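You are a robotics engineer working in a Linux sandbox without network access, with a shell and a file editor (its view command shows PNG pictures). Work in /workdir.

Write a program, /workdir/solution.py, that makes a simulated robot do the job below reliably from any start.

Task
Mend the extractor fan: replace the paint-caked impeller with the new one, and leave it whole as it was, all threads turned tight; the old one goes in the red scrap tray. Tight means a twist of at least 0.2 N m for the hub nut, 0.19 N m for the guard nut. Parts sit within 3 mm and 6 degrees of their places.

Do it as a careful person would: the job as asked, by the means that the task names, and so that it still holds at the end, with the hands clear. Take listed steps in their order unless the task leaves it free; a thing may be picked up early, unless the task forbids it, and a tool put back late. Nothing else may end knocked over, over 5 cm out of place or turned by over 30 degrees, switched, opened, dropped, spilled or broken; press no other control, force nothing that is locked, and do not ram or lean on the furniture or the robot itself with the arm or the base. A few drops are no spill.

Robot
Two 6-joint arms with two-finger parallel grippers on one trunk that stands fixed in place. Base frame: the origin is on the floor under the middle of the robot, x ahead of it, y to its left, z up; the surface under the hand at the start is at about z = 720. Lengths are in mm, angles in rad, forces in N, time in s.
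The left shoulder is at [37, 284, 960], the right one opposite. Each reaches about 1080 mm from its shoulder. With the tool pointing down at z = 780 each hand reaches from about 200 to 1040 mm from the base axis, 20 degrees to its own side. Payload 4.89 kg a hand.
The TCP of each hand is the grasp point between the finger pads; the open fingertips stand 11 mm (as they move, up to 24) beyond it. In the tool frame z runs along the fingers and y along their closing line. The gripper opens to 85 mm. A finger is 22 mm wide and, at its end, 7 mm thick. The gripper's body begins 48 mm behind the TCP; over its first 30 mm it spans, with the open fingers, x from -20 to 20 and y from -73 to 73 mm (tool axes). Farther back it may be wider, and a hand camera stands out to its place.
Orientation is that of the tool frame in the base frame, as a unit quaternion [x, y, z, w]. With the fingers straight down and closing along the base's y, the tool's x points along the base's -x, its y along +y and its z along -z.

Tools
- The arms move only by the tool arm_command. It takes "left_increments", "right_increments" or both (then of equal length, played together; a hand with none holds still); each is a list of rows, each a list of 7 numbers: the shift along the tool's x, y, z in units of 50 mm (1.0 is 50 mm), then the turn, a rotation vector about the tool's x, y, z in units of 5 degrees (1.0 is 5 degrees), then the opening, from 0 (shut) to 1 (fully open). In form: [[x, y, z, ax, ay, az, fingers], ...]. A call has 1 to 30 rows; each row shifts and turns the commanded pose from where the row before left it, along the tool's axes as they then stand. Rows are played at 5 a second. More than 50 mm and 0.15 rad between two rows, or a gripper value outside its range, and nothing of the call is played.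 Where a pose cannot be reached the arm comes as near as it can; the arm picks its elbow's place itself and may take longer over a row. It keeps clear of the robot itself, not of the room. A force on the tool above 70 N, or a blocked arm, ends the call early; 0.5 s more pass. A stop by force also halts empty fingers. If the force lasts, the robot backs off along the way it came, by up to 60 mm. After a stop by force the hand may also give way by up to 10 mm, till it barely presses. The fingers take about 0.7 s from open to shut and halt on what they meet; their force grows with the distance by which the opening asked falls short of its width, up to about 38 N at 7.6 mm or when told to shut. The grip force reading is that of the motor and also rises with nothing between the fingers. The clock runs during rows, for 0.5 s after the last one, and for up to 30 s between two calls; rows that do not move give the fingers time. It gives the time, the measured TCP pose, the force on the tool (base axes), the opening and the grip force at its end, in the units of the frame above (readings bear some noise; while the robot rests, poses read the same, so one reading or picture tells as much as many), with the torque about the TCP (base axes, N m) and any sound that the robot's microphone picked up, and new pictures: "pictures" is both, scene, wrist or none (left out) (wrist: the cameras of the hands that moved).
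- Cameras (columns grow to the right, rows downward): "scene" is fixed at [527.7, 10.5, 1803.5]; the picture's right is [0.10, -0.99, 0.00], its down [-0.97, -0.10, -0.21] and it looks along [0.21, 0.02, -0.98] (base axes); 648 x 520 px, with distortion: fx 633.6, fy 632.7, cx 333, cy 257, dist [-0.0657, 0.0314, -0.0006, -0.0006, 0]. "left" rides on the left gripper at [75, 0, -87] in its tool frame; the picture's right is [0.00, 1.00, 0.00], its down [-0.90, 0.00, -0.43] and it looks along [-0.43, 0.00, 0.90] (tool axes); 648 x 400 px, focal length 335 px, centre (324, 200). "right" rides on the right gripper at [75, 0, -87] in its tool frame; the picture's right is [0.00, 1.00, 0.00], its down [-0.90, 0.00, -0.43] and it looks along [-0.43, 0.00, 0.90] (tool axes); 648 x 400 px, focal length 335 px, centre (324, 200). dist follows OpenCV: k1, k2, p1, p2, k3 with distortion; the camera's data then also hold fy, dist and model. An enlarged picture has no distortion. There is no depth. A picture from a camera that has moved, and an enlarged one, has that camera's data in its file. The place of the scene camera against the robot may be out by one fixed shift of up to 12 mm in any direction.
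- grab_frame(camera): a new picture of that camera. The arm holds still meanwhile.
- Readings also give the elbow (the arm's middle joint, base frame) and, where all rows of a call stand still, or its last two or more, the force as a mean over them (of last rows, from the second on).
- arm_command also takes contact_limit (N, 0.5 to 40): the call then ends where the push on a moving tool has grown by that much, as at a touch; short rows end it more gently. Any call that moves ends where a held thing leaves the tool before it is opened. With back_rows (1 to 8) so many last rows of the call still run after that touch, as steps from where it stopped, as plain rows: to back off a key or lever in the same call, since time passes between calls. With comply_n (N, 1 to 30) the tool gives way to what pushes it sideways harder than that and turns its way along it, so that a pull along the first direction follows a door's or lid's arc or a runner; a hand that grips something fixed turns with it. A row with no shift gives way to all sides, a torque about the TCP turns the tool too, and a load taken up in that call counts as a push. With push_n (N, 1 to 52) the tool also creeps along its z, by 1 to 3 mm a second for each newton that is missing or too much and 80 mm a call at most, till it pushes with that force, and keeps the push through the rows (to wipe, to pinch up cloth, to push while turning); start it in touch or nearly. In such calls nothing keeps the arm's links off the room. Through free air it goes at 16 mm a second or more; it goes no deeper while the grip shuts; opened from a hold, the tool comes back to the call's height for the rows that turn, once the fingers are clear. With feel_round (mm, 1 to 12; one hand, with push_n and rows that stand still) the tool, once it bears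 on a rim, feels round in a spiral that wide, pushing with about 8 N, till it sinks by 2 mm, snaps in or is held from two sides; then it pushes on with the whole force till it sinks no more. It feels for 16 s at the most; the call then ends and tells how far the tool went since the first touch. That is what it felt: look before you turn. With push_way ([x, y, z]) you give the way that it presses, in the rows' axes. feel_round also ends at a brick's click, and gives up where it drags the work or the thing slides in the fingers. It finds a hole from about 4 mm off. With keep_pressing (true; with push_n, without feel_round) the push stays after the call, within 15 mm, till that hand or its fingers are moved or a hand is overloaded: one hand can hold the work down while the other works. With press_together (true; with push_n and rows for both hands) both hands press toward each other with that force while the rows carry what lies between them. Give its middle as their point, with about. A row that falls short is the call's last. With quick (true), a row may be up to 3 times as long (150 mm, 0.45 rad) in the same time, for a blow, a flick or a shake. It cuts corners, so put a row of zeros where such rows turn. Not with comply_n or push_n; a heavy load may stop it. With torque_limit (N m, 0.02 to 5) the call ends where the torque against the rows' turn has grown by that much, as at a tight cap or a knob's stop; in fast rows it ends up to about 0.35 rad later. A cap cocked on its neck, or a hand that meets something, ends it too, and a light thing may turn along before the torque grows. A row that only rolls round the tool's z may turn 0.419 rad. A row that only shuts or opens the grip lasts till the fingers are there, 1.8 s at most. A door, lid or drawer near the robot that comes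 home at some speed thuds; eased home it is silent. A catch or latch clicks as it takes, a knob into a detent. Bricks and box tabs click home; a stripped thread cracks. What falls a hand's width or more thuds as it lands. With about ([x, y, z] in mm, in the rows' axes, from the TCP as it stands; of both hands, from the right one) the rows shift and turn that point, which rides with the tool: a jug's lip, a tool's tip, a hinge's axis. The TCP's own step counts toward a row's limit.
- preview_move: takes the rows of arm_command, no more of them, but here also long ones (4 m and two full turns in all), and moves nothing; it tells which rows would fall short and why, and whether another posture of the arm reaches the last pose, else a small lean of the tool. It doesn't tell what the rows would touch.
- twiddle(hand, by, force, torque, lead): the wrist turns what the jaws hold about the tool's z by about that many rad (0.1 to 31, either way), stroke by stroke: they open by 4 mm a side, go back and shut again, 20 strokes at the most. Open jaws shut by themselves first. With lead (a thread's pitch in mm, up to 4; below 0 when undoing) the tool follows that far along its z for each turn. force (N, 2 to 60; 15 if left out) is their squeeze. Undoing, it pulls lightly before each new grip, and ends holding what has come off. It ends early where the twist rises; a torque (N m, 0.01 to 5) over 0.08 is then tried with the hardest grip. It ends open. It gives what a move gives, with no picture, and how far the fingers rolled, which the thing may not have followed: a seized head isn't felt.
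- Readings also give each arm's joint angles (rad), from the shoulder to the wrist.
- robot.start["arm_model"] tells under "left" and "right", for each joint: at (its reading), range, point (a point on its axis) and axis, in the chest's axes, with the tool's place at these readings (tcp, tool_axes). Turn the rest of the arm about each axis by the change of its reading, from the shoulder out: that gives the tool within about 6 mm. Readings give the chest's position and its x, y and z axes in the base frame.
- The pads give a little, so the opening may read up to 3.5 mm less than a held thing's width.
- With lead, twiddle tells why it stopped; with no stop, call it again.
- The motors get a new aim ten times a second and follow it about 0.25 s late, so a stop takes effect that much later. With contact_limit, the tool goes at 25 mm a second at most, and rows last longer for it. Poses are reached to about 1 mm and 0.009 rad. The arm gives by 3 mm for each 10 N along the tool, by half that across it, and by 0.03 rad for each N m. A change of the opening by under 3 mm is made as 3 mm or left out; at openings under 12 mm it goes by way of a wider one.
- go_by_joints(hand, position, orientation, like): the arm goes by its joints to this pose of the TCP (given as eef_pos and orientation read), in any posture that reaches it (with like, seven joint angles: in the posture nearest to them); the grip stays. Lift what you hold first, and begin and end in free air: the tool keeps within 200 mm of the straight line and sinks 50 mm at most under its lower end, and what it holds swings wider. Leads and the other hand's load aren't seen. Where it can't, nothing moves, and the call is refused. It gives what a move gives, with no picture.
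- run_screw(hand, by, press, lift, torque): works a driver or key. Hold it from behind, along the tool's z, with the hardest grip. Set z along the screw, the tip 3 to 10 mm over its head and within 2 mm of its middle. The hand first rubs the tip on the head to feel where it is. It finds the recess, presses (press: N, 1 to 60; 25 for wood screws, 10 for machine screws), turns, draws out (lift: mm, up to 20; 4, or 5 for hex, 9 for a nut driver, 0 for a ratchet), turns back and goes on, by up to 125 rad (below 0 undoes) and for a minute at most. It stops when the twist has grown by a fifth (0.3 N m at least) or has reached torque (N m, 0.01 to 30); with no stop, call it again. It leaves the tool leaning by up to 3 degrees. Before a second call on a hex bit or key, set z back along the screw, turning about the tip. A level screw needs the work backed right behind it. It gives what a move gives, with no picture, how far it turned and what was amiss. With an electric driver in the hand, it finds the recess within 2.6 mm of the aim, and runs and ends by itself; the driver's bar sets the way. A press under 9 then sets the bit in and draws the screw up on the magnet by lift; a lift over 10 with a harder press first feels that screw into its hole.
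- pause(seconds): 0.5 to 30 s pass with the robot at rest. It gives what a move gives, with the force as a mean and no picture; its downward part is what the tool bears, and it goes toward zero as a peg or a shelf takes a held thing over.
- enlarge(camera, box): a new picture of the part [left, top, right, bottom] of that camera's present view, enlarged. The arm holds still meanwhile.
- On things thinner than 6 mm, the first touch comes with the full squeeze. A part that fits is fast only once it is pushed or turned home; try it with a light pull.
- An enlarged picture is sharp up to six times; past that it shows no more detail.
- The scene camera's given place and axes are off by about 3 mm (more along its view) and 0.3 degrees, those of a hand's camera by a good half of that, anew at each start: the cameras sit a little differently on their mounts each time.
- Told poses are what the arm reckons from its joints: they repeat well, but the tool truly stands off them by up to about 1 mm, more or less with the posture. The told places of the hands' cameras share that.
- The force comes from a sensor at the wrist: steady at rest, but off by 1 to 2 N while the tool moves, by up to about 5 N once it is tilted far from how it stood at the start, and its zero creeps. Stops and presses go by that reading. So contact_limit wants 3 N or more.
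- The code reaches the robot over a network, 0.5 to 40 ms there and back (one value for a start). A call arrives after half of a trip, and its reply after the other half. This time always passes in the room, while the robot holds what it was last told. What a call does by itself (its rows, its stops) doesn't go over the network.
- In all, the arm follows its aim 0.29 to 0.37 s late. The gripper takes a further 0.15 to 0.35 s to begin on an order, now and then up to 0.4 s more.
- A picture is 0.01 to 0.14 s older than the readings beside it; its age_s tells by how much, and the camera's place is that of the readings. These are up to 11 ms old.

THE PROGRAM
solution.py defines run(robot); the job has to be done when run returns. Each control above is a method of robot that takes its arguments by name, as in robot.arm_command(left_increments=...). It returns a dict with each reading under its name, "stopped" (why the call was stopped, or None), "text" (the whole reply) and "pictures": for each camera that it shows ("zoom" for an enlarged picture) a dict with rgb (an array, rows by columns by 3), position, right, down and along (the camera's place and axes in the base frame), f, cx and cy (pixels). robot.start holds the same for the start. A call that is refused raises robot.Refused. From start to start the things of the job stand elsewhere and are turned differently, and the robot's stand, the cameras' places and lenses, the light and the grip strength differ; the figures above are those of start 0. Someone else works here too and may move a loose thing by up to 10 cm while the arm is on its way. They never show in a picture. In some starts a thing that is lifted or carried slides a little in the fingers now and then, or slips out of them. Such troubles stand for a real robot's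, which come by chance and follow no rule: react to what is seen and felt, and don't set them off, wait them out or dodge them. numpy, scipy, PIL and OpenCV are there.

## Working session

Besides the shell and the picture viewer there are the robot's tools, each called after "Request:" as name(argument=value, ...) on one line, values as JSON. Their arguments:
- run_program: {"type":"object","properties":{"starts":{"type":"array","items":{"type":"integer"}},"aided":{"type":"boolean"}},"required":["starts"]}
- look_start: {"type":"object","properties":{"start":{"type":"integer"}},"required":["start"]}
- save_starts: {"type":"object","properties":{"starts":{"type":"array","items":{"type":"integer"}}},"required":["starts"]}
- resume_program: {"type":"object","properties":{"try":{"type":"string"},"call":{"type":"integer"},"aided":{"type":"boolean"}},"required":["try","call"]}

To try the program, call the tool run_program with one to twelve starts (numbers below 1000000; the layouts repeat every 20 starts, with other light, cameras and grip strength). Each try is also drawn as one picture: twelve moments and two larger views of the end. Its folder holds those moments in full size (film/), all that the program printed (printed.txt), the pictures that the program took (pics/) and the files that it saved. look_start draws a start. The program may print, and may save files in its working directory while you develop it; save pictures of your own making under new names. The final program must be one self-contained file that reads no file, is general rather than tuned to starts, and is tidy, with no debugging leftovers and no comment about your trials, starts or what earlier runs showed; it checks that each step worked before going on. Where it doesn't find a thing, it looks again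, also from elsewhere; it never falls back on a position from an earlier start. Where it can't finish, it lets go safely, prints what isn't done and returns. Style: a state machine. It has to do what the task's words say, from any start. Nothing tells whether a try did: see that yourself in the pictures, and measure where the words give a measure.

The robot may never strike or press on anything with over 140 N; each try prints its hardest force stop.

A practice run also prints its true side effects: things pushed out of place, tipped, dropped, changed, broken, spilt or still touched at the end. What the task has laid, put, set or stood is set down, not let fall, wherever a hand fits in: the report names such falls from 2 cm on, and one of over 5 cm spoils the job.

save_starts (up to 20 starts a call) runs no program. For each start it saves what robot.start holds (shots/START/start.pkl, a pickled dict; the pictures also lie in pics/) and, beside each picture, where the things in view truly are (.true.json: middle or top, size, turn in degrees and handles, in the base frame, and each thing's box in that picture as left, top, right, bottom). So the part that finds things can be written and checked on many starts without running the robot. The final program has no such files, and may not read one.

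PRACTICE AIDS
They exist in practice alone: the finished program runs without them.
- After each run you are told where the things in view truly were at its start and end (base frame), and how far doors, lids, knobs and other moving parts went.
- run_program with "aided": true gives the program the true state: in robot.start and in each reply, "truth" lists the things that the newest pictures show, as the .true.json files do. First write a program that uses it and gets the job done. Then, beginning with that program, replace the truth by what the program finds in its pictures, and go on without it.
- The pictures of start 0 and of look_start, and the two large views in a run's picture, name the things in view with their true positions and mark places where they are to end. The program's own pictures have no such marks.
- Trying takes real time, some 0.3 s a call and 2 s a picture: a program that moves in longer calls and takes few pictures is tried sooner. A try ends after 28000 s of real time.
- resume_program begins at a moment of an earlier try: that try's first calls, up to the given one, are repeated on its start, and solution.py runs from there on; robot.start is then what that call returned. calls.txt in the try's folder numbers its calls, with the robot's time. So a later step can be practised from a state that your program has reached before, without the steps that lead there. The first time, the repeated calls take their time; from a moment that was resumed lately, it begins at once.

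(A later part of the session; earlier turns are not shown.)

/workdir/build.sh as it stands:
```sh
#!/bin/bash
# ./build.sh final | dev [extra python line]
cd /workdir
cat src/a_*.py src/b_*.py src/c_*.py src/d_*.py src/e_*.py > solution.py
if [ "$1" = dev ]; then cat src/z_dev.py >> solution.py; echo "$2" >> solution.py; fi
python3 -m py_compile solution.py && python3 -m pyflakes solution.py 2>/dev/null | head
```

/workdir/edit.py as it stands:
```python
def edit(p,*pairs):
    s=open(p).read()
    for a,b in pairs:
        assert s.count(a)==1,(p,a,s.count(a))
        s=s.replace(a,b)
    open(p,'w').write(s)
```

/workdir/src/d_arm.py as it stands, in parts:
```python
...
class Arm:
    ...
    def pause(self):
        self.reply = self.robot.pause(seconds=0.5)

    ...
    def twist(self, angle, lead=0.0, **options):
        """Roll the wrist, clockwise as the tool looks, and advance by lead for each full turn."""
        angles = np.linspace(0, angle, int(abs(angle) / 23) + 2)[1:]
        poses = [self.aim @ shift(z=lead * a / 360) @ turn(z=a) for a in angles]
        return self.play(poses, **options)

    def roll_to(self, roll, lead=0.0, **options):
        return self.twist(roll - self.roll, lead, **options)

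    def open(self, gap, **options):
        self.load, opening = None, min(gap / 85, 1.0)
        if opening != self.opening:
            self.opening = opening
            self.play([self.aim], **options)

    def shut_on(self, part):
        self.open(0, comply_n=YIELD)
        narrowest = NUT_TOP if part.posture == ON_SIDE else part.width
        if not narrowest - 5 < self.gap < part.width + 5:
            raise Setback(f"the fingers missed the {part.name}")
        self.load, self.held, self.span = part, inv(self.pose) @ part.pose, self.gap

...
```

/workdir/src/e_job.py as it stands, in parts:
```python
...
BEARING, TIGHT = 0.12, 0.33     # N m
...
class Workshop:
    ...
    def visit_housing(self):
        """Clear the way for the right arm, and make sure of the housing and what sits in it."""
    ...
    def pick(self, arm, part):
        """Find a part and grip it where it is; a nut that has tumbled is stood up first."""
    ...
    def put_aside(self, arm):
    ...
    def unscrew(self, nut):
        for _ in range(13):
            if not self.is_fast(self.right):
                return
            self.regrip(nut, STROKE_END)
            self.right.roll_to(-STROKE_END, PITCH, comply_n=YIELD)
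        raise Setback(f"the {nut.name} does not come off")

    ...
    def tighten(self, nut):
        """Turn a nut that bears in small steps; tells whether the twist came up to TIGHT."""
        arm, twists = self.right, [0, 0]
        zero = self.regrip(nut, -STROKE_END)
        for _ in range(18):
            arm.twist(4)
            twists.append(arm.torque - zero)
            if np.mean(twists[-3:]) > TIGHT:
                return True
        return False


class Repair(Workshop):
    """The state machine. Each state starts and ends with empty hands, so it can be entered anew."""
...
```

View /workdir/my/end028.png

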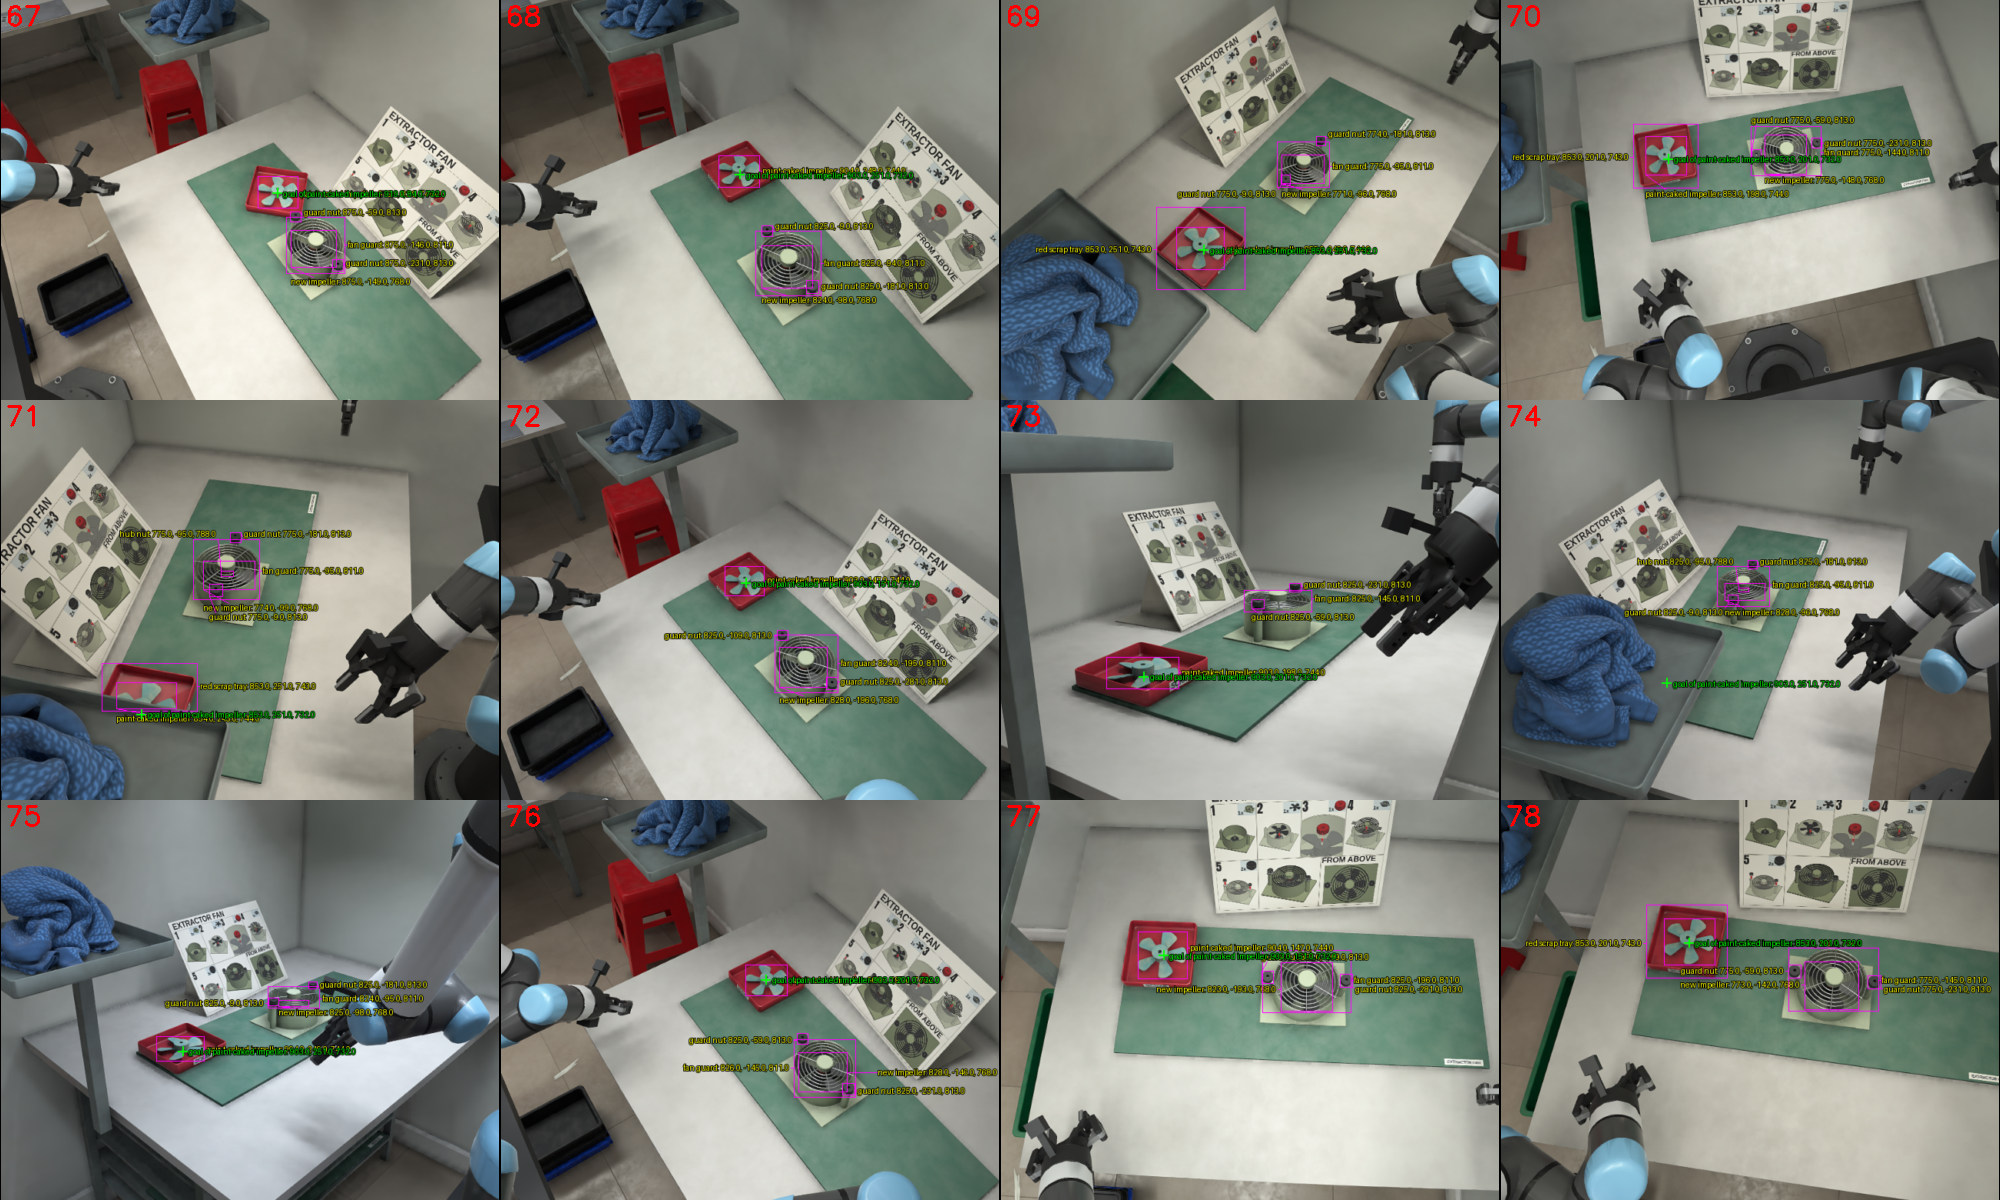

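```bash
cd /workdir; tail -2 runs/028_start76/calls.txt; cat > exp/audit.py <<'E'
RESUME = {'x': 1}
def _audit_states(self):
    a, b = self.guard_nuts
    def probe(nut):
        self.visit_housing(); self.pick(self.right, nut); arm = self.right
        best = None
        # find the flats: narrowest gap
        for k in range(4):
            arm.open(nut.width + 13); arm.twist(11); z = arm.torque; arm.shut_on(nut)
            if best is None or arm.gap < best[0]: best = arm.gap, arm.roll
        arm.open(nut.width + 13); arm.roll_to(best[1]); arm.pause(); z = arm.torque; arm.shut_on(nut)
        out = []
        for k in range(5):
            arm.twist(2); arm.pause(); out.append(round(arm.torque - z, 2))
        print(nut.name, 'gap', arm.gap, 'twist while turning on by 2 deg steps:', out)
    def off(nut):
        self.unscrew(nut); self.put_aside(self.right)
    return [('fan', self.survey_fan), ('p', partial(probe, a)), ('r', partial(self.release, self.right)), ('p', partial(probe, b)), ('o', partial(off, b)),
            ('o', partial(self.take_off_nut, a)), ('g', self.take_off_guard), ('p', partial(probe, self.hub_nut))]
Repair.states = _audit_states
E
./build.sh dev "$(cat exp/audit.py)"
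```

```text
688 1095.5 s enlarge
689 1099.4 s arm_command
```

Request:
resume_program(try="028_start76", call=689, aided=true)

```text
start 76: the program ran to its end; ended at 1548 s after 308 calls; force stops 0; side effects: fan spinner is still touched; picture: runs/029_start76/film.png
truly, at the start (base frame, mm): new impeller middle [722.0, 247.0, 740.0], turned -17.0 degrees; fan guard middle [825.0, -145.0, 811.0], turned -90.0 degrees; hub nut middle [825.0, -145.0, 788.0], turned -90.0 degrees; guard nut middle [825.0, -59.0, 813.0], turned -90.0 degrees; guard nut middle [825.0, -231.0, 813.0], turned -90.0 degrees; paint-caked impeller middle [825.0, -148.0, 768.0], turned -90.0 degrees; fan scrap top [903.0, 201.0, 732.0], turned -90.0 degrees; red scrap tray middle [903.0, 201.0, 743.0], turned -90.0 degrees; fan housing middle [825.0, -145.0, 770.0], turned -90.0 degrees
truly, at the end (base frame, mm): new impeller middle [829.0, -146.0, 768.0], turned -22.0 degrees; fan guard middle [826.0, -435.0, 737.0], turned -90.0 degrees; hub nut middle [825.0, -145.0, 788.0], turned 173.0 degrees; paint-caked impeller middle [903.0, 197.0, 744.0], turned -84.0 degrees; fan scrap top [903.0, 201.0, 732.0], turned -90.0 degrees; fan housing middle [825.0, -145.0, 770.0], turned -90.0 degrees; extractor fan board middle [825.0, -145.0, 724.0], turned -90.0 degrees; leaflet middle [1148.0, -84.0, 853.0], turned -96.0 degrees; red scrap tray middle [903.0, 201.0, 743.0], turned -90.0 degrees
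first guard nut gap 24.4 twist while turning on by 2 deg steps: [0.01, 0.12, 0.19, 0.15, 0.21]
second guard nut gap 24.4 twist while turning on by 2 deg steps: [0.21, 0.14, 0.26, 0.29, 0.3]
hub nut gap 26.0 twist while turning on by 2 deg steps: [0.23, 0.23, 0.28, 0.29, 0.36]
The fan is mended.
```

```bash
cd /workdir; grep -E "probe|T guard nut|T hub|STATE" runs/029_start76/log.txt | sed -E 's/ n[0-9]+ \[.*Tz/ Tz/' | cut -c1-110 | head -120
```

```text
            T hub nut (825.0, -145.0, 788.0, -180.0, 0)
            T guard nut0 (825.0, -59.0, 813.0, -160.0, 0)
            T guard nut1 (825.0, -231.0, 813.0, 147.0, 0)
  #43 r open<probe                 t=1155.4 Tz -0.02 gap 39.2 j6 16 
            T guard nut0 (825.0, -59.0, 813.0, -159.0, 0)
  #44 r probe<run                  t=1156.2 Tz -0.01 gap 39.2 j6 27 
  #46 r open<probe                 t=1159.1 Tz -0.03 gap 39.2 j6 27 
  #47 r probe<run                  t=1160.0 Tz -0.01 gap 39.2 j6 38 
  #49 r open<probe                 t=1162.7 Tz -0.03 gap 38.8 j6 38 
  #50 r probe<run                  t=1163.5 Tz -0.03 gap 38.8 j6 49 
  #52 r open<probe                 t=1165.9 Tz -0.04 gap 39.6 j6 49 
  #53 r probe<run                  t=1166.8 Tz -0.01 gap 39.6 j6 60 
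  #55 r open<probe                 t=1169.4 Tz -0.01 gap 39.2 j6 60 
  #56 r roll_to<probe              t=1170.2 Tz -0.01 gap 39.2 j6 60 
  #59 r probe<run                  t=1173.5 Tz 0.1 gap 24.0 j6 61 
  #61 r probe<run                  t=1175.3 Tz 0.32 gap 24.0 j6 63 
            T guard nut0 (825.0, -59.0, 813.0, -160.0, 0)
  #63 r probe<run                  t=1177.1 Tz 0.36 gap 24.0 j6 65 
            T guard nut0 (825.0, -59.0, 813.0, -161.0, 0)
  #65 r probe<run                  t=1179.0 Tz 0.47 gap 24.0 j6 67 
            T guard nut0 (825.0, -59.0, 813.0, -162.0, 0)
  #67 r probe<run                  t=1180.8 Tz 0.47 gap 24.4 j6 69 
            T guard nut0 (825.0, -59.0, 813.0, -164.0, 0)
  #87 r open<probe                 t=1204.4 Tz 0.0 gap 39.2 j6 4 
  #88 r probe<run                  t=1205.3 Tz -0.01 gap 39.2 j6 15 
  #90 r open<probe                 t=1207.9 Tz -0.03 gap 39.2 j6 15 
  #91 r probe<run                  t=1208.7 Tz -0.02 gap 39.2 j6 26 
  #93 r open<probe                 t=1211.2 Tz -0.04 gap 39.2 j6 26 
  #94 r probe<run                  t=1212.0 Tz -0.04 gap 39.2 j6 37 
  #96 r open<probe                 t=1214.7 Tz -0.03 gap 38.8 j6 37 
  #97 r probe<run                  t=1215.5 Tz -0.01 gap 38.8 j6 48 
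  #99 r open<probe                 t=1218.0 Tz -0.02 gap 39.2 j6 48 
  #100 r roll_to<probe              t=1219.0 Tz -0.02 gap 39.2 j6 14 
  #103 r probe<run                  t=1222.0 Tz 0.38 gap 24.0 j6 16 
  #105 r probe<run                  t=1223.9 Tz 0.37 gap 24.0 j6 18 
            T guard nut1 (825.0, -231.0, 813.0, 145.0, 0)
  #107 r probe<run                  t=1225.7 Tz 0.49 gap 24.4 j6 20 
            T guard nut1 (825.0, -231.0, 813.0, 143.0, 0)
  #109 r probe<run                  t=1227.5 Tz 0.47 gap 24.4 j6 22 
            T guard nut1 (825.0, -231.0, 813.0, 142.0, 0)
  #111 r probe<run                  t=1229.3 Tz 0.53 gap 24.4 j6 24 
            T guard nut1 (825.0, -231.0, 813.0, 140.0, 0)
            T guard nut1 (825.0, -231.0, 814.0, 94.0, 0)
            T guard nut1 (825.0, -231.0, 815.0, 49.0, 0)
            T guard nut1 (825.0, -231.0, 815.0, 4.0, 0)
            T guard nut1 (825.0, -231.0, 816.0, -41.0, 0)
            T guard nut1 (825.0, -231.0, 817.0, -86.0, 0)
            T guard nut1 (825.0, -231.0, 818.0, -131.0, 0)
            T guard nut1 (825.0, -231.0, 820.0, -176.0, 0)
            T guard nut1 (825.0, -231.0, 827.0, -176.0, 0)
            T guard nut1 (825.0, -231.0, 838.0, -176.0, 0)
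            T guard nut1 (825.0, -231.0, 838.0, 27.0, 0)
            T guard nut1 (555.0, -515.0, 744.0, 23.0, 0)
            T guard nut1 (555.0, -515.0, 728.0, 23.0, 0)
            T guard nut0 (825.0, -59.0, 813.0, -163.0, 0)
            T guard nut0 (825.0, -59.0, 814.0, 150.0, 0)
            T guard nut0 (825.0, -59.0, 815.0, 105.0, 0)
            T guard nut0 (825.0, -59.0, 815.0, 61.0, 0)
            T guard nut0 (825.0, -59.0, 816.0, 16.0, 0)
            T guard nut0 (825.0, -59.0, 817.0, -29.0, 0)
            T guard nut0 (825.0, -59.0, 818.0, -74.0, 0)
            T guard nut0 (825.0, -59.0, 819.0, -119.0, 0)
            T guard nut0 (825.0, -59.0, 828.0, -119.0, 0)
            T guard nut0 (825.0, -59.0, 839.0, -119.0, 0)
            T guard nut0 (826.0, -59.0, 839.0, -119.0, 0)
            T guard nut0 (824.0, -59.0, 839.0, 84.0, 1)
            T guard nut0 (556.0, -386.0, 749.0, 67.0, 1)
            T guard nut0 (556.0, -386.0, 728.0, 67.0, 1)
            T guard nut0 (556.0, -386.0, 728.0, 67.0, 0)
  #280 r open<probe                 t=1522.5 Tz -0.02 gap 38.8 j6 10 
  #281 r probe<run                  t=1523.3 Tz -0.01 gap 38.8 j6 21 
            T hub nut (825.0, -145.0, 788.0, -179.0, 0)
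  #283 r open<probe                 t=1526.0 Tz 0.0 gap 39.2 j6 21 
  #284 r probe<run                  t=1526.8 Tz 0.0 gap 39.2 j6 32 
  #286 r open<probe                 t=1529.2 Tz 0.0 gap 38.8 j6 32 
  #287 r probe<run                  t=1530.0 Tz 0.0 gap 38.8 j6 43 
  #289 r open<probe                 t=1532.7 Tz 0.01 gap 39.2 j6 43 
  #290 r probe<run                  t=1533.5 Tz 0.0 gap 39.2 j6 54 
  #292 r open<probe                 t=1536.0 Tz 0.01 gap 38.8 j6 54 
  #293 r roll_to<probe              t=1536.8 Tz 0.0 gap 38.8 j6 32 
  #296 r probe<run                  t=1540.1 Tz 0.41 gap 26.0 j6 33 
            T hub nut (825.0, -145.0, 788.0, 180.0, 0)
  #298 r probe<run                  t=1541.9 Tz 0.54 gap 26.0 j6 35 
            T hub nut (825.0, -145.0, 788.0, 178.0, 0)
  #300 r probe<run                  t=1543.7 Tz 0.49 gap 26.0 j6 37 
            T hub nut (825.0, -145.0, 788.0, 177.0, 0)
  #302 r probe<run                  t=1545.5 Tz 0.51 gap 26.0 j6 39 
            T hub nut (825.0, -145.0, 788.0, 175.0, 0)
  #304 r probe<run                  t=1547.4 Tz 0.59 gap 26.0 j6 41 
            T hub nut (825.0, -145.0, 788.0, 173.0, 0)
```

```bash
cd /workdir; python3 - <<'E'
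from edit import edit
edit('src/e_job.py',
('''            if np.mean(twists[-3:]) > TIGHT:
                return True
''','''            if np.mean(twists[-3:]) > TIGHT:
                print(f"The {nut.name} is tightened to {np.mean(twists[-3:]):.2f} N m.")
                return True
'''))
E
./build.sh dev
```

```text
(no output)
```

Request:
run_program(starts=[79,80,81,82,83,84,85,86,87,88,89,90], aided=true)

```text
start 79: the program ran to its end; ended at 1126 s after 700 calls; force stops 0; side effects: none; picture: runs/030_start79/film.png
truly, at the start (base frame, mm): new impeller middle [672.0, 168.0, 740.0], turned 104.0 degrees; fan guard middle [775.0, -145.0, 811.0], turned -90.0 degrees; hub nut middle [775.0, -145.0, 788.0], turned -90.0 degrees; guard nut middle [775.0, -59.0, 813.0], turned -90.0 degrees; guard nut middle [775.0, -231.0, 813.0], turned -90.0 degrees; paint-caked impeller middle [775.0, -148.0, 768.0], turned -90.0 degrees; fan scrap top [853.0, 201.0, 732.0], turned -90.0 degrees; red scrap tray middle [853.0, 201.0, 743.0], turned -90.0 degrees; fan housing middle [775.0, -145.0, 770.0], turned -90.0 degrees; extractor fan board middle [775.0, -145.0, 724.0], turned -90.0 degrees
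truly, at the end (base frame, mm): new impeller middle [772.0, -142.0, 768.0], turned 126.0 degrees; fan guard middle [775.0, -145.0, 811.0], turned -90.0 degrees; guard nut middle [775.0, -59.0, 813.0], turned -178.0 degrees; guard nut middle [774.0, -231.0, 813.0], turned 167.0 degrees; paint-caked impeller middle [854.0, 198.0, 744.0], turned -90.0 degrees; fan scrap top [853.0, 201.0, 732.0], turned -90.0 degrees; red scrap tray middle [853.0, 201.0, 743.0], turned -90.0 degrees
The hub nut is tightened to 0.44 N m.
The first guard nut is tightened to 0.35 N m.
The second guard nut is tightened to 0.40 N m.
The fan is mended.

start 80: the program ran to its end; ended at 1110 s after 703 calls; force stops 0; side effects: none; picture: runs/030_start80/film.png
truly, at the start (base frame, mm): new impeller middle [703.0, 179.0, 740.0], turned 105.0 degrees; fan guard middle [825.0, -95.0, 811.0], turned -90.0 degrees; hub nut middle [825.0, -95.0, 788.0], turned -90.0 degrees; guard nut middle [825.0, -9.0, 813.0], turned -90.0 degrees; guard nut middle [825.0, -181.0, 813.0], turned -90.0 degrees; paint-caked impeller middle [825.0, -98.0, 768.0], turned -90.0 degrees; fan scrap top [903.0, 251.0, 732.0], turned -90.0 degrees; fan housing middle [825.0, -95.0, 770.0], turned -90.0 degrees; extractor fan board middle [825.0, -95.0, 724.0], turned -90.0 degrees; red scrap tray middle [903.0, 251.0, 743.0], turned -90.0 degrees
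truly, at the end (base frame, mm): new impeller middle [822.0, -92.0, 768.0], turned 126.0 degrees; fan guard middle [825.0, -95.0, 811.0], turned -90.0 degrees; guard nut middle [825.0, -9.0, 813.0], turned -171.0 degrees; guard nut middle [824.0, -181.0, 813.0], turned 174.0 degrees; paint-caked impeller middle [905.0, 248.0, 744.0], turned -90.0 degrees; fan scrap top [903.0, 251.0, 732.0], turned -90.0 degrees
The hub nut is tightened to 0.38 N m.
The first guard nut is tightened to 0.36 N m.
The second guard nut is tightened to 0.38 N m.
The fan is mended.

start 81: the program ran to its end; ended at 1272 s after 760 calls; force stops 0; side effects: none; picture: runs/030_start81/film.png
truly, at the start (base frame, mm): new impeller middle [708.0, 250.0, 740.0], turned -173.0 degrees; fan guard middle [825.0, -45.0, 811.0], turned -90.0 degrees; hub nut middle [825.0, -45.0, 788.0], turned -90.0 degrees; guard nut middle [825.0, 41.0, 813.0], turned -90.0 degrees; guard nut middle [825.0, -131.0, 813.0], turned -90.0 degrees; paint-caked impeller middle [825.0, -48.0, 768.0], turned -90.0 degrees; fan scrap top [903.0, 301.0, 732.0], turned -90.0 degrees; red scrap tray middle [903.0, 301.0, 743.0], turned -90.0 degrees; fan housing middle [825.0, -45.0, 770.0], turned -90.0 degrees; extractor fan board middle [825.0, -45.0, 724.0], turned -90.0 degrees
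truly, at the end (base frame, mm): new impeller middle [821.0, -46.0, 768.0], turned -162.0 degrees; fan guard middle [825.0, -45.0, 811.0], turned -90.0 degrees; guard nut middle [825.0, 41.0, 813.0], turned 169.0 degrees; guard nut middle [825.0, -131.0, 813.0], turned 151.0 degrees; paint-caked impeller middle [903.0, 297.0, 744.0], turned -84.0 degrees; fan scrap top [903.0, 301.0, 732.0], turned -90.0 degrees
While trying to take off the hub nut: the hub nut slipped out of the fingers.
While trying to take off the hub nut: the hub nut slipped out of the fingers.
The hub nut is tightened to 0.35 N m.
The first guard nut is tightened to 0.39 N m.
The second guard nut is tightened to 0.36 N m.
The fan is mended.

start 82: the program ran to its end; ended at 1126 s after 702 calls; force stops 0; side effects: none; picture: runs/030_start82/film.png
truly, at the start (base frame, mm): new impeller middle [699.0, 166.0, 740.0], turned -53.0 degrees; fan guard middle [825.0, -95.0, 811.0], turned -90.0 degrees; hub nut middle [825.0, -95.0, 788.0], turned -90.0 degrees; guard nut middle [825.0, -9.0, 813.0], turned -90.0 degrees; guard nut middle [825.0, -181.0, 813.0], turned -90.0 degrees; paint-caked impeller middle [825.0, -98.0, 768.0], turned -90.0 degrees; fan scrap top [903.0, 251.0, 732.0], turned -90.0 degrees; fan housing middle [825.0, -95.0, 770.0], turned -90.0 degrees; red scrap tray middle [903.0, 251.0, 743.0], turned -90.0 degrees; extractor fan board middle [825.0, -95.0, 724.0], turned -90.0 degrees
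truly, at the end (base frame, mm): new impeller middle [828.0, -96.0, 768.0], turned -19.0 degrees; fan guard middle [826.0, -95.0, 811.0], turned -90.0 degrees; hub nut middle [825.0, -95.0, 788.0], turned -174.0 degrees; guard nut middle [825.0, -9.0, 813.0], turned -176.0 degrees; guard nut middle [825.0, -181.0, 813.0], turned 171.0 degrees; paint-caked impeller middle [904.0, 249.0, 744.0], turned -90.0 degrees; fan scrap top [903.0, 251.0, 732.0], turned -90.0 degrees
The hub nut is tightened to 0.41 N m.
The first guard nut is tightened to 0.34 N m.
The second guard nut is tightened to 0.40 N m.
The fan is mended.

start 83: the program ran to its end; ended at 1141 s after 706 calls; force stops 0; side effects: none; picture: runs/030_start83/film.png
truly, at the start (base frame, mm): new impeller middle [647.0, 290.0, 738.0], turned 66.0 degrees; fan guard middle [825.0, -45.0, 811.0], turned -90.0 degrees; hub nut middle [825.0, -45.0, 788.0], turned -90.0 degrees; guard nut middle [825.0, 41.0, 813.0], turned -90.0 degrees; guard nut middle [825.0, -131.0, 813.0], turned -90.0 degrees; paint-caked impeller middle [825.0, -48.0, 768.0], turned -90.0 degrees; fan scrap top [903.0, 301.0, 732.0], turned -90.0 degrees; fan housing middle [825.0, -45.0, 770.0], turned -90.0 degrees; extractor fan board middle [825.0, -45.0, 724.0], turned -90.0 degrees; red scrap tray middle [903.0, 301.0, 743.0], turned -90.0 degrees
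truly, at the end (base frame, mm): new impeller middle [827.0, -42.0, 768.0], turned 54.0 degrees; fan guard middle [825.0, -44.0, 811.0], turned -90.0 degrees; hub nut middle [825.0, -45.0, 788.0], turned -174.0 degrees; guard nut middle [825.0, 41.0, 813.0], turned -174.0 degrees; guard nut middle [825.0, -131.0, 813.0], turned 178.0 degrees; paint-caked impeller middle [904.0, 298.0, 744.0], turned -90.0 degrees; fan scrap top [903.0, 301.0, 732.0], turned -90.0 degrees
The hub nut is tightened to 0.45 N m.
The first guard nut is tightened to 0.41 N m.
The second guard nut is tightened to 0.35 N m.
The fan is mended.

start 84: the program ran to its end; ended at 1146 s after 700 calls; force stops 0; side effects: none; picture: runs/030_start84/film.png
truly, at the start (base frame, mm): new impeller middle [632.0, 289.0, 740.0], turned -125.0 degrees; fan guard middle [775.0, -145.0, 811.0], turned -90.0 degrees; hub nut middle [775.0, -145.0, 788.0], turned -90.0 degrees; guard nut middle [775.0, -59.0, 813.0], turned -90.0 degrees; guard nut middle [775.0, -231.0, 813.0], turned -90.0 degrees; paint-caked impeller middle [775.0, -148.0, 768.0], turned -90.0 degrees; fan scrap top [853.0, 201.0, 732.0], turned -90.0 degrees; fan housing middle [775.0, -145.0, 770.0], turned -90.0 degrees; extractor fan board middle [775.0, -145.0, 724.0], turned -90.0 degrees
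truly, at the end (base frame, mm): new impeller middle [774.0, -148.0, 768.0], turned -90.0 degrees; fan guard middle [775.0, -144.0, 811.0], turned -90.0 degrees; guard nut middle [775.0, -59.0, 813.0], turned -179.0 degrees; guard nut middle [775.0, -231.0, 813.0], turned 173.0 degrees; paint-caked impeller middle [853.0, 197.0, 744.0], turned -89.0 degrees; fan scrap top [853.0, 201.0, 732.0], turned -90.0 degrees; red scrap tray middle [853.0, 201.0, 743.0], turned -90.0 degrees
The hub nut is tightened to 0.41 N m.
The first guard nut is tightened to 0.40 N m.
The second guard nut is tightened to 0.36 N m.
The fan is mended.

start 85: the program ran to its end; ended at 1117 s after 689 calls; force stops 0; side effects: none; picture: runs/030_start85/film.png
truly, at the start (base frame, mm): new impeller middle [630.0, 143.0, 740.0], turned 158.0 degrees; fan guard middle [775.0, -145.0, 811.0], turned -90.0 degrees; hub nut middle [775.0, -145.0, 788.0], turned -90.0 degrees; guard nut middle [775.0, -59.0, 813.0], turned -90.0 degrees; guard nut middle [775.0, -231.0, 813.0], turned -90.0 degrees; paint-caked impeller middle [775.0, -148.0, 768.0], turned -90.0 degrees; fan scrap top [853.0, 201.0, 732.0], turned -90.0 degrees; fan housing middle [775.0, -145.0, 770.0], turned -90.0 degrees; extractor fan board middle [775.0, -145.0, 724.0], turned -90.0 degrees; red scrap tray middle [853.0, 201.0, 743.0], turned -90.0 degrees
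truly, at the end (base frame, mm): new impeller middle [773.0, -142.0, 768.0], turned 126.0 degrees; fan guard middle [775.0, -145.0, 811.0], turned -90.0 degrees; hub nut middle [775.0, -145.0, 788.0], turned -175.0 degrees; guard nut middle [775.0, -59.0, 813.0], turned -178.0 degrees; guard nut middle [775.0, -231.0, 813.0], turned 167.0 degrees; paint-caked impeller middle [853.0, 198.0, 744.0], turned -89.0 degrees; fan scrap top [853.0, 201.0, 732.0], turned -90.0 degrees; red scrap tray middle [853.0, 201.0, 743.0], turned -90.0 degrees
The hub nut is tightened to 0.35 N m.
The first guard nut is tightened to 0.42 N m.
The second guard nut is tightened to 0.45 N m.
The fan is mended.

start 86: the program ran to its end; ended at 1141 s after 695 calls; force stops 0; side effects: none; picture: runs/030_start86/film.png
truly, at the start (base frame, mm): new impeller middle [639.0, 203.0, 740.0], turned 12.0 degrees; fan guard middle [775.0, -145.0, 811.0], turned -90.0 degrees; hub nut middle [775.0, -145.0, 788.0], turned -90.0 degrees; guard nut middle [775.0, -59.0, 813.0], turned -90.0 degrees; guard nut middle [775.0, -231.0, 813.0], turned -90.0 degrees; paint-caked impeller middle [775.0, -148.0, 768.0], turned -90.0 degrees; fan scrap top [853.0, 201.0, 732.0], turned -90.0 degrees; fan housing middle [775.0, -145.0, 770.0], turned -90.0 degrees; red scrap tray middle [853.0, 201.0, 743.0], turned -90.0 degrees; extractor fan board middle [775.0, -145.0, 724.0], turned -90.0 degrees
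truly, at the end (base frame, mm): new impeller middle [779.0, -146.0, 768.0], turned -18.0 degrees; fan guard middle [776.0, -146.0, 811.0], turned -90.0 degrees; guard nut middle [775.0, -59.0, 813.0], turned 177.0 degrees; guard nut middle [775.0, -231.0, 813.0], turned 172.0 degrees; paint-caked impeller middle [853.0, 197.0, 744.0], turned -90.0 degrees; fan scrap top [853.0, 201.0, 732.0], turned -90.0 degrees; red scrap tray middle [853.0, 201.0, 743.0], turned -90.0 degrees
The hub nut is tightened to 0.37 N m.
The first guard nut is tightened to 0.47 N m.
The second guard nut is tightened to 0.36 N m.
The fan is mended.

start 87: the program ran to its end; ended at 1131 s after 695 calls; force stops 0; side effects: none; picture: runs/030_start87/film.png
truly, at the start (base frame, mm): new impeller middle [685.0, 230.0, 734.0], turned -98.0 degrees; fan guard middle [875.0, -145.0, 811.0], turned -90.0 degrees; hub nut middle [875.0, -145.0, 788.0], turned -90.0 degrees; guard nut middle [875.0, -59.0, 813.0], turned -90.0 degrees; guard nut middle [875.0, -231.0, 813.0], turned -90.0 degrees; paint-caked impeller middle [875.0, -148.0, 768.0], turned -90.0 degrees; fan scrap top [919.0, 84.0, 732.0], turned 46.0 degrees
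truly, at the end (base frame, mm): new impeller middle [875.0, -149.0, 768.0], turned -90.0 degrees; fan guard middle [875.0, -146.0, 811.0], turned -90.0 degrees; hub nut middle [875.0, -145.0, 788.0], turned -174.0 degrees; guard nut middle [875.0, -59.0, 813.0], turned -177.0 degrees; guard nut middle [875.0, -231.0, 813.0], turned 168.0 degrees; paint-caked impeller middle [920.0, 80.0, 744.0], turned -90.0 degrees; fan scrap top [919.0, 84.0, 732.0], turned 46.0 degrees
The hub nut is tightened to 0.34 N m.
The first guard nut is tightened to 0.33 N m.
The second guard nut is tightened to 0.40 N m.
The fan is mended.

start 88: the program ran to its end; ended at 844 s after 558 calls; force stops 0; side effects: none; picture: runs/030_start88/film.png
truly, at the start (base frame, mm): new impeller middle [719.0, 132.0, 740.0], turned -103.0 degrees; fan guard middle [825.0, -95.0, 811.0], turned -90.0 degrees; hub nut middle [825.0, -95.0, 788.0], turned -90.0 degrees; guard nut middle [825.0, -9.0, 813.0], turned -90.0 degrees; guard nut middle [825.0, -181.0, 813.0], turned -90.0 degrees; paint-caked impeller middle [825.0, -98.0, 768.0], turned -90.0 degrees; fan scrap top [903.0, 251.0, 732.0], turned -90.0 degrees; fan housing middle [825.0, -95.0, 770.0], turned -90.0 degrees; extractor fan board middle [825.0, -95.0, 724.0], turned -90.0 degrees; red scrap tray middle [903.0, 251.0, 743.0], turned -90.0 degrees
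truly, at the end (base frame, mm): new impeller middle [719.0, 132.0, 740.0], turned -103.0 degrees; fan guard middle [826.0, -384.0, 737.0], turned -90.0 degrees; hub nut middle [555.0, -205.0, 728.0], turned 134.0 degrees; guard nut middle [555.0, -336.0, 728.0], turned 135.0 degrees; guard nut middle [556.0, -465.0, 728.0], turned 135.0 degrees; paint-caked impeller middle [565.0, -39.0, 732.0], turned -90.0 degrees; fan scrap top [903.0, 251.0, 732.0], turned -90.0 degrees
While trying to put the old impeller in the scrap tray: the scrap tray is nowhere to be seen.
While trying to put the old impeller in the scrap tray: the scrap tray is nowhere to be seen.
While trying to put the old impeller in the scrap tray: the scrap tray is nowhere to be seen.
While trying to put the old impeller in the scrap tray: the scrap tray is nowhere to be seen.
While trying to put the old impeller in the scrap tray: the scrap tray is nowhere to be seen.
While trying to put the old impeller in the scrap tray: the scrap tray is nowhere to be seen.
While trying to put the old impeller in the scrap tray: the scrap tray is nowhere to be seen.
While trying to put the old impeller in the scrap tray: the scrap tray is nowhere to be seen.
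While trying to put the old impeller in the scrap tray: the scrap tray is nowhere to be seen.
While trying to put the old impeller in the scrap tray: the scrap tray is nowhere to be seen.
Not done: put the old impeller in the scrap tray, fetch the new impeller, put on the new impeller, tighten the hub nut, put on the guard, tighten the first guard nut, tighten the second guard nut.

start 89: the program ran to its end; ended at 1173 s after 758 calls; force stops 0; side effects: none; picture: runs/030_start89/film.png
truly, at the start (base frame, mm): new impeller middle [589.0, 271.0, 737.0], turned -140.0 degrees; fan guard middle [775.0, -95.0, 811.0], turned -90.0 degrees; hub nut middle [775.0, -95.0, 788.0], turned -90.0 degrees; guard nut middle [775.0, -9.0, 813.0], turned -90.0 degrees; guard nut middle [775.0, -181.0, 813.0], turned -90.0 degrees; paint-caked impeller middle [775.0, -98.0, 768.0], turned -90.0 degrees; fan scrap top [853.0, 251.0, 732.0], turned -90.0 degrees; red scrap tray middle [853.0, 251.0, 743.0], turned -90.0 degrees; fan housing middle [775.0, -95.0, 770.0], turned -90.0 degrees; extractor fan board middle [775.0, -95.0, 724.0], turned -90.0 degrees
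truly, at the end (base frame, mm): new impeller middle [771.0, -96.0, 768.0], turned -163.0 degrees; fan guard middle [775.0, -95.0, 811.0], turned -90.0 degrees; guard nut middle [775.0, -9.0, 813.0], turned -178.0 degrees; guard nut middle [775.0, -181.0, 813.0], turned 179.0 degrees; paint-caked impeller middle [853.0, 247.0, 744.0], turned -86.0 degrees; fan scrap top [853.0, 251.0, 732.0], turned -90.0 degrees; red scrap tray middle [853.0, 251.0, 743.0], turned -90.0 degrees
The hub nut is tightened to 0.37 N m.
While trying to put on the guard: the guard slid in the fingers.
While trying to put on the guard: the guard slipped out of the fingers.
The first guard nut is tightened to 0.36 N m.
The second guard nut is tightened to 0.38 N m.
The fan is mended.

start 90: the program ran to its end; ended at 1132 s after 718 calls; force stops 0; side effects: none; picture: runs/030_start90/film.png
truly, at the start (base frame, mm): new impeller middle [599.0, 243.0, 738.0], turned -130.0 degrees; fan guard middle [775.0, -145.0, 811.0], turned -90.0 degrees; hub nut middle [775.0, -145.0, 788.0], turned -90.0 degrees; guard nut middle [775.0, -59.0, 813.0], turned -90.0 degrees; guard nut middle [775.0, -231.0, 813.0], turned -90.0 degrees; paint-caked impeller middle [775.0, -148.0, 768.0], turned -90.0 degrees; fan scrap top [853.0, 201.0, 732.0], turned -90.0 degrees; fan housing middle [775.0, -145.0, 770.0], turned -90.0 degrees; extractor fan board middle [775.0, -145.0, 724.0], turned -90.0 degrees; red scrap tray middle [853.0, 201.0, 743.0], turned -90.0 degrees
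truly, at the end (base frame, mm): new impeller middle [772.0, -146.0, 768.0], turned -162.0 degrees; fan guard middle [775.0, -144.0, 811.0], turned -90.0 degrees; hub nut middle [775.0, -145.0, 788.0], turned -164.0 degrees; guard nut middle [775.0, -59.0, 813.0], turned 155.0 degrees; guard nut middle [775.0, -231.0, 813.0], turned 155.0 degrees; paint-caked impeller middle [853.0, 198.0, 744.0], turned -90.0 degrees; fan scrap top [853.0, 201.0, 732.0], turned -90.0 degrees; red scrap tray middle [853.0, 201.0, 743.0], turned -90.0 degrees
The hub nut is tightened to 0.39 N m.
While trying to put on the guard: the guard slipped out of the fingers.
The first guard nut is tightened to 0.34 N m.
The second guard nut is tightened to 0.33 N m.
The fan is mended.
```

```bash
cd /workdir; awk '/STATE put the old impeller/{p=1} p' runs/030_start88/log.txt | head -70 | cut -c1-190; cat vt.py
```

```text
== STATE put the old impeller in the scrap tray call 305 real 522
  #306 r travel<go_home             t=550.1 n20 [ 562.  -519.8  949.3] e [ 2.   0.2 -0.7] [-0.  -0.1  0.3] F [0.8, -0.4, -0.4] Tz 0.01 gap 58.0 j6 -27 
  #307 l travel<find                t=553.0 n11 [725.2 169.6 902.9] e [-0.1 -0.1 -0.1] [-0.1 -0.1  0.1] F [-1.1, -0.6, 0.1] Tz 0.02 gap 58.5 j6 -133 
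  #308 l open<find                  t=554.6 n1 [725.1 169.6 902.9] e [-0.1  0.   0. ] [0. 0. 0.] F [-1.2, -0.7, -0.1] Tz 0.04 gap 85.2 j6 -133 
      search TRAY v 37 near [885.28 225.3  728.01] best [901.28 251.3  728.01   0.     0.  ] [0.97 0.6  0.6  0.47] 0.1s
      search TRAY v 37 near [901.28 251.3  728.01] best [901.28 251.3  728.01   0.     0.  ] [ 0.97 -1.   -1.   -1.  ] 0.0s
      search TRAY v 37 near [737.28 235.3  728.01] best [737.28 235.3  728.01   0.     0.  ] [ 0.6 -1.  -1.  -1. ] 0.0s
      search TRAY v 37 near [879.28  87.3  728.01] best [879.28  87.3  728.01   0.     0.  ] [ 0.6 -1.  -1.  -1. ] 0.0s
      search TRAY v 37 near [1043.28  149.3   728.01] best [1043.28  149.3   728.01    0.      2.65] [ 0.47 -1.   -1.   -1.  ] 0.0s
      fit recognise<find TRAY v [37] [901.78 250.87 729.11   0.2    0.02] d [ 0.5  -0.43  1.1 ] stray 1.64 share 0.99
      fit recognise<find TRAY v [37] [737.11 236.12 728.61   1.63   0.89] d [-0.17  0.82  0.6 ] stray 3.90 share 0.60
      fit recognise<find TRAY v [37] [878.17  86.8  729.65   0.07  -0.11] d [-1.11 -0.5   1.64] stray 2.26 share 0.67
      fit recognise<find TRAY v [37] [1038.5   150.05  731.5     0.74    2.51] d [-4.78  0.75  3.49] stray 6.54 share 0.63
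  #311 l travel<find                t=557.4 n4 [725.6 209.8 903.6] e [0.3 0.1 0.6] [-0.1 -0.1  0.1] F [-0.9, -1.1, 0.1] Tz 0.09 gap 85.2 j6 -136 
      search TRAY v 38 near [845.28 265.3  728.01] best [901.28 253.3  728.01   0.     0.  ] [0.97 0.71 0.6  0.45] 0.1s
      search TRAY v 38 near [901.28 253.3  728.01] best [901.28 253.3  728.01   0.     0.  ] [ 0.97 -1.   -1.   -1.  ] 0.0s
      search TRAY v 38 near [879.28  89.3  728.01] best [879.28  89.3  728.01   0.     0.  ] [ 0.71 -1.   -1.   -1.  ] 0.0s
      search TRAY v 38 near [729.28 237.3  728.01] best [729.28 237.3  728.01   0.     2.65] [ 0.6 -1.  -1.  -1. ] 0.0s
      search TRAY v 38 near [895.28 413.3  728.01] best [895.28 413.3  728.01   0.    -2.65] [ 0.44 -1.   -1.   -1.  ] 0.0s
      fit recognise<find TRAY v [38] [904.13 253.24 725.35   0.91  -0.18] d [ 2.85 -0.06 -2.66] stray 4.97 share 0.98
      fit recognise<find TRAY v [38] [879.59  89.84 727.83   0.03  -0.06] d [ 0.3   0.54 -0.19] stray 0.75 share 0.85
      fit recognise<find TRAY v [38] [728.42 238.59 732.64   0.03  -0.12] d [-0.86  1.29  4.63] stray 8.12 share 0.64
  #314 l travel<find                t=561.1 n8 [724.4  39.1 902.3] e [-0.9 -0.6 -0.7] [ 0.   0.4 -0.3] F [-0.7, -0.1, 0.2] Tz 0.02 gap 85.2 j6 -122 
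      search TRAY v 39 near [885.28  95.3  728.01] best [895.28 251.3  728.01   0.     0.  ] [0.82 0.6  0.57 0.54] 0.1s
      search TRAY v 39 near [895.28 251.3  728.01] best [901.28 251.3  728.01   0.     0.  ] [ 0.82 -1.   -1.   -1.  ] 0.0s
      search TRAY v 39 near [879.28 -68.7  728.01] best [879.28 -68.7  728.01   0.     2.65] [ 0.6 -1.  -1.  -1. ] 0.0s
      search TRAY v 39 near [747.28 223.3  728.01] best [747.28 223.3  728.01   0.     0.  ] [ 0.57 -1.   -1.   -1.  ] 0.0s
      search TRAY v 39 near [879.28  91.3  728.01] best [879.28  91.3  728.01   0.     0.  ] [ 0.54 -1.   -1.   -1.  ] 0.0s
      fit recognise<find TRAY v [39] [900.25 251.49 728.7    0.13   0.03] d [-1.04  0.19  0.69] stray 1.36 share 0.77
      fit recognise<find TRAY v [39] [885.63 -73.68 721.49   1.01   0.74] d [ 6.35 -4.98 -6.52] stray 12.58 share 0.70
      fit recognise<find TRAY v [39] [747.85 223.9  726.77   0.7   -0.09] d [ 0.56  0.6  -1.24] stray 2.43 share 0.72
      fit recognise<find TRAY v [39] [879.8   90.23 728.47   0.25   0.16] d [ 0.52 -1.07  0.46] stray 1.72 share 0.68
  #317 l travel<find                t=565.2 n10 [725.2 255.5 903.7] e [-0.1  0.2  0.7] [ 0.3 -0.2  0.1] F [-1.2, -0.5, -0.1] Tz 0.02 gap 85.2 j6 -141 
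      search TRAY v 40 near [885.28 355.3  728.01] best [901.28 249.3  728.01   0.     0.  ] [0.97 0.65 0.45 0.43] 0.1s
      search TRAY v 40 near [901.28 249.3  728.01] best [901.28 249.3  728.01   0.     0.  ] [ 0.97 -1.   -1.   -1.  ] 0.0s
      search TRAY v 40 near [737.28 243.3  728.01] best [737.28 243.3  728.01   0.     0.  ] [ 0.65 -1.   -1.   -1.  ] 0.0s
      search TRAY v 40 near [1037.28  253.3   728.01] best [1037.28  253.3   728.01    0.      0.  ] [ 0.45 -1.   -1.   -1.  ] 0.0s
      search TRAY v 40 near [827.28 539.3  728.01] best [827.28 547.3  728.01   0.    -7.94] [ 0.53 -1.   -1.   -1.  ] 0.0s
      fit recognise<find TRAY v [40] [901.64 251.5  729.25   0.27  -0.05] d [0.36 2.2  1.23] stray 2.84 share 1.00
      fit recognise<find TRAY v [40] [736.05 245.11 728.52   0.15  -0.11] d [-1.24  1.81  0.51] stray 2.43 share 0.53
      fit recognise<find TRAY v [40] [825.42 548.74 727.28   0.63  -8.99] d [-1.86  1.44 -0.73] stray 4.60 share 0.64
      fit recognise<find TRAY v [40] [1037.52  251.35  727.8     0.11   -0.15] d [ 0.23 -1.95 -0.21] stray 2.27 share 0.51
  #320 l travel<find                t=568.5 n6 [676.1 170.2 903.3] e [-0.2  0.5  0.3] [-0.3 -0.1  0. ] F [-1.1, -0.2, -0.2] Tz -0.02 gap 85.2 j6 -131 
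      search TRAY v 41 near [755.28 225.3  728.01] best [901.28 253.3  728.01   0.     0.  ] [0.95 0.68 0.55 0.5 ] 0.1s
      search TRAY v 41 near [901.28 253.3  728.01] best [901.28 253.3  728.01   0.     0.  ] [ 0.96 -1.   -1.   -1.  ] 0.0s
      search TRAY v 41 near [741.28 235.3  728.01] best [741.28 235.3  728.01   0.     0.  ] [ 0.68 -1.   -1.   -1.  ] 0.0s
      search TRAY v 41 near [875.28  95.3  728.01] best [875.28  95.3  728.01   0.     0.  ] [ 0.55 -1.   -1.   -1.  ] 0.0s
      search TRAY v 41 near [579.28 209.3  728.01] best [579.28 209.3  728.01   0.     0.  ] [ 0.5 -1.  -1.  -1. ] 0.0s
      fit recognise<find TRAY v [41] [904.59 253.35 725.31   0.74  -0.01] d [ 3.3   0.05 -2.7 ] stray 5.01 share 0.95
      fit recognise<find TRAY v [41] [742.45 237.45 725.31   0.24   0.05] d [ 1.16  2.15 -2.7 ] stray 4.02 share 0.74
      fit recognise<find TRAY v [41] [875.37  95.35 727.43   0.21  -0.17] d [ 0.09  0.05 -0.59] stray 1.05 share 0.55
      fit recognise<find TRAY v [41] [578.66 209.3  728.04   0.01  -0.01] d [-0.63  0.    0.03] stray 0.65 share 0.69
  #323 l travel<find                t=571.4 n4 [725.1 169.6 902.6] e [-0.2 -0.1 -0.4] [0.4 0.4 0.1] F [-1.3, -0.8, 0.1] Tz 0.03 gap 85.2 j6 -133 
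      search TRAY v 42 near [995.28 225.3  728.01] best [901.28 251.3  728.01   0.     0.  ] [0.97 0.62 0.46 0.44] 0.1s
      search TRAY v 42 near [901.28 251.3  728.01] best [901.28 251.3  728.01   0.     0.  ] [ 0.97 -1.   -1.   -1.  ] 0.0s
      search TRAY v 42 near [879.28  85.3  728.01] best [879.28  85.3  728.01   0.     0.  ] [ 0.61 -1.   -1.   -1.  ] 0.0s
      search TRAY v 42 near [1043.28  151.3   728.01] best [1043.28  151.3   728.01    0.      0.  ] [ 0.46 -1.   -1.   -1.  ] 0.0s
      search TRAY v 42 near [965.28 249.3  728.01] best [965.28 249.3  728.01   0.     0.  ] [ 0.44 -1.   -1.   -1.  ] 0.0s
      fit recognise<find TRAY v [42] [901.85 250.97 729.25   0.18   0.04] d [ 0.57 -0.33  1.24] stray 1.69 share 0.97
      fit recognise<find TRAY v [42] [878.09  86.93 730.02   0.04  -0.01] d [-1.2   1.63  2.01] stray 2.89 share 0.67
      fit recognise<find TRAY v [42] [1042.69  151.13  729.15    0.37    0.11] d [-0.59 -0.17  1.14] stray 1.99 share 0.60
  #326 l travel<find                t=575.0 n8 [675.6  19.6 903.5] e [-0.7 -0.1  0.5] [-0.2 -0.2  0.1] F [-0.5, 0.0, 0.2] Tz 0.01 gap 85.2 j6 -117 
      search TRAY v 43 near [755.28  75.3  728.01] best [889.28 241.3  728.01   0.     0.  ] [0.65 0.61 0.54 0.51] 0.1s
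      search TRAY v 43 near [889.28 241.3  728.01] best [889.28 241.3  728.01   0.     0.  ] [ 0.65 -1.   -1.   -1.  ] 0.0s
      search TRAY v 43 near [741.28 221.3  728.01] best [741.28 221.3  728.01   0.     0.  ] [ 0.61 -1.   -1.   -1.  ] 0.0s
      search TRAY v 43 near [845.28 -76.7  728.01] best [845.28 -76.7  728.01   0.    18.53] [ 0.54 -1.   -1.   -1.  ] 0.0s
      search TRAY v 43 near [579.28 223.3  728.01] best [579.28 223.3  728.01   0.     0.  ] [ 0.51 -1.   -1.   -1.  ] 0.0s
      fit recognise<find TRAY v [43] [890.38 239.01 727.38   0.23  -0.  ] d [ 1.09 -2.29 -0.63] stray 2.81 share 0.95
      fit recognise<find TRAY v [43] [742.64 222.42 725.55   0.96   0.06] d [ 1.36  1.12 -2.46] stray 4.21 share 0.77
      fit recognise<find TRAY v [43] [846.01 -77.64 728.77   0.43  17.27] d [ 0.73 -0.94  0.76] stray 3.37 share 0.38
import pickle,glob,time,os
for f in ('a_geometry','b_shapes','c_vision'): exec(open(f'/workdir/src/{f}.py').read())
np.set_printoptions(suppress=True,precision=2,linewidth=200)
def load(n,mount=None):
    p=pickle.load(open(n+'.pkl','rb')); p['rgb']=cv2.imread(n+'.png')[:,:,::-1].copy()
    if mount is None: mount=p['mount'] if 'mount' in p else p['trim']@inv(p['tool'])@told_camera(p)
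    v=View(p,p['tool'],p['gap'],mount); v.name=n; v.mount=mount; v.gap=p['gap']
    return v
def fits(run):
    out=[]; f=open(run+'/fits.pkl','rb')
    while True:
        try: out.append(pickle.load(f))
        except EOFError: return out
def draw(v,items,k=1):
    im=v.rgb[:,:,::-1].copy(); im[v.open<.5]+=(40,0,40); im=np.clip(im,0,255).astype('u1'); im=cv2.resize(im,None,fx=k,fy=k,interpolation=cv2.INTER_CUBIC)
    for sh,pose in items:
        e=sh.edges[sh.shown_to(place(inv(pose)@v.camera))]
        for u in v.project(apply(pose,e[:,:3])): cv2.circle(im,tuple(((u+.5)*k-.5).round().astype(int).tolist()),1,(0,255,255),-1)
    cv2.putText(im,v.name[-18:],(5,16),0,.5,(255,255,0),1)
    return im
def mont(ims,cols,out,k=1):
    ims=list(ims)
    while len(ims)%cols: ims.append(np.zeros_like(ims[0]))
    m=np.vstack([np.hstack(ims[i:i+cols]) for i in range(0,len(ims),cols)])
    cv2.imwrite(out,cv2.resize(m,None,fx=k,fy=k,interpolation=cv2.INTER_AREA) if k!=1 else m)
def six(P): return np.r_[place(P),tilt(P),heading(P)]
```

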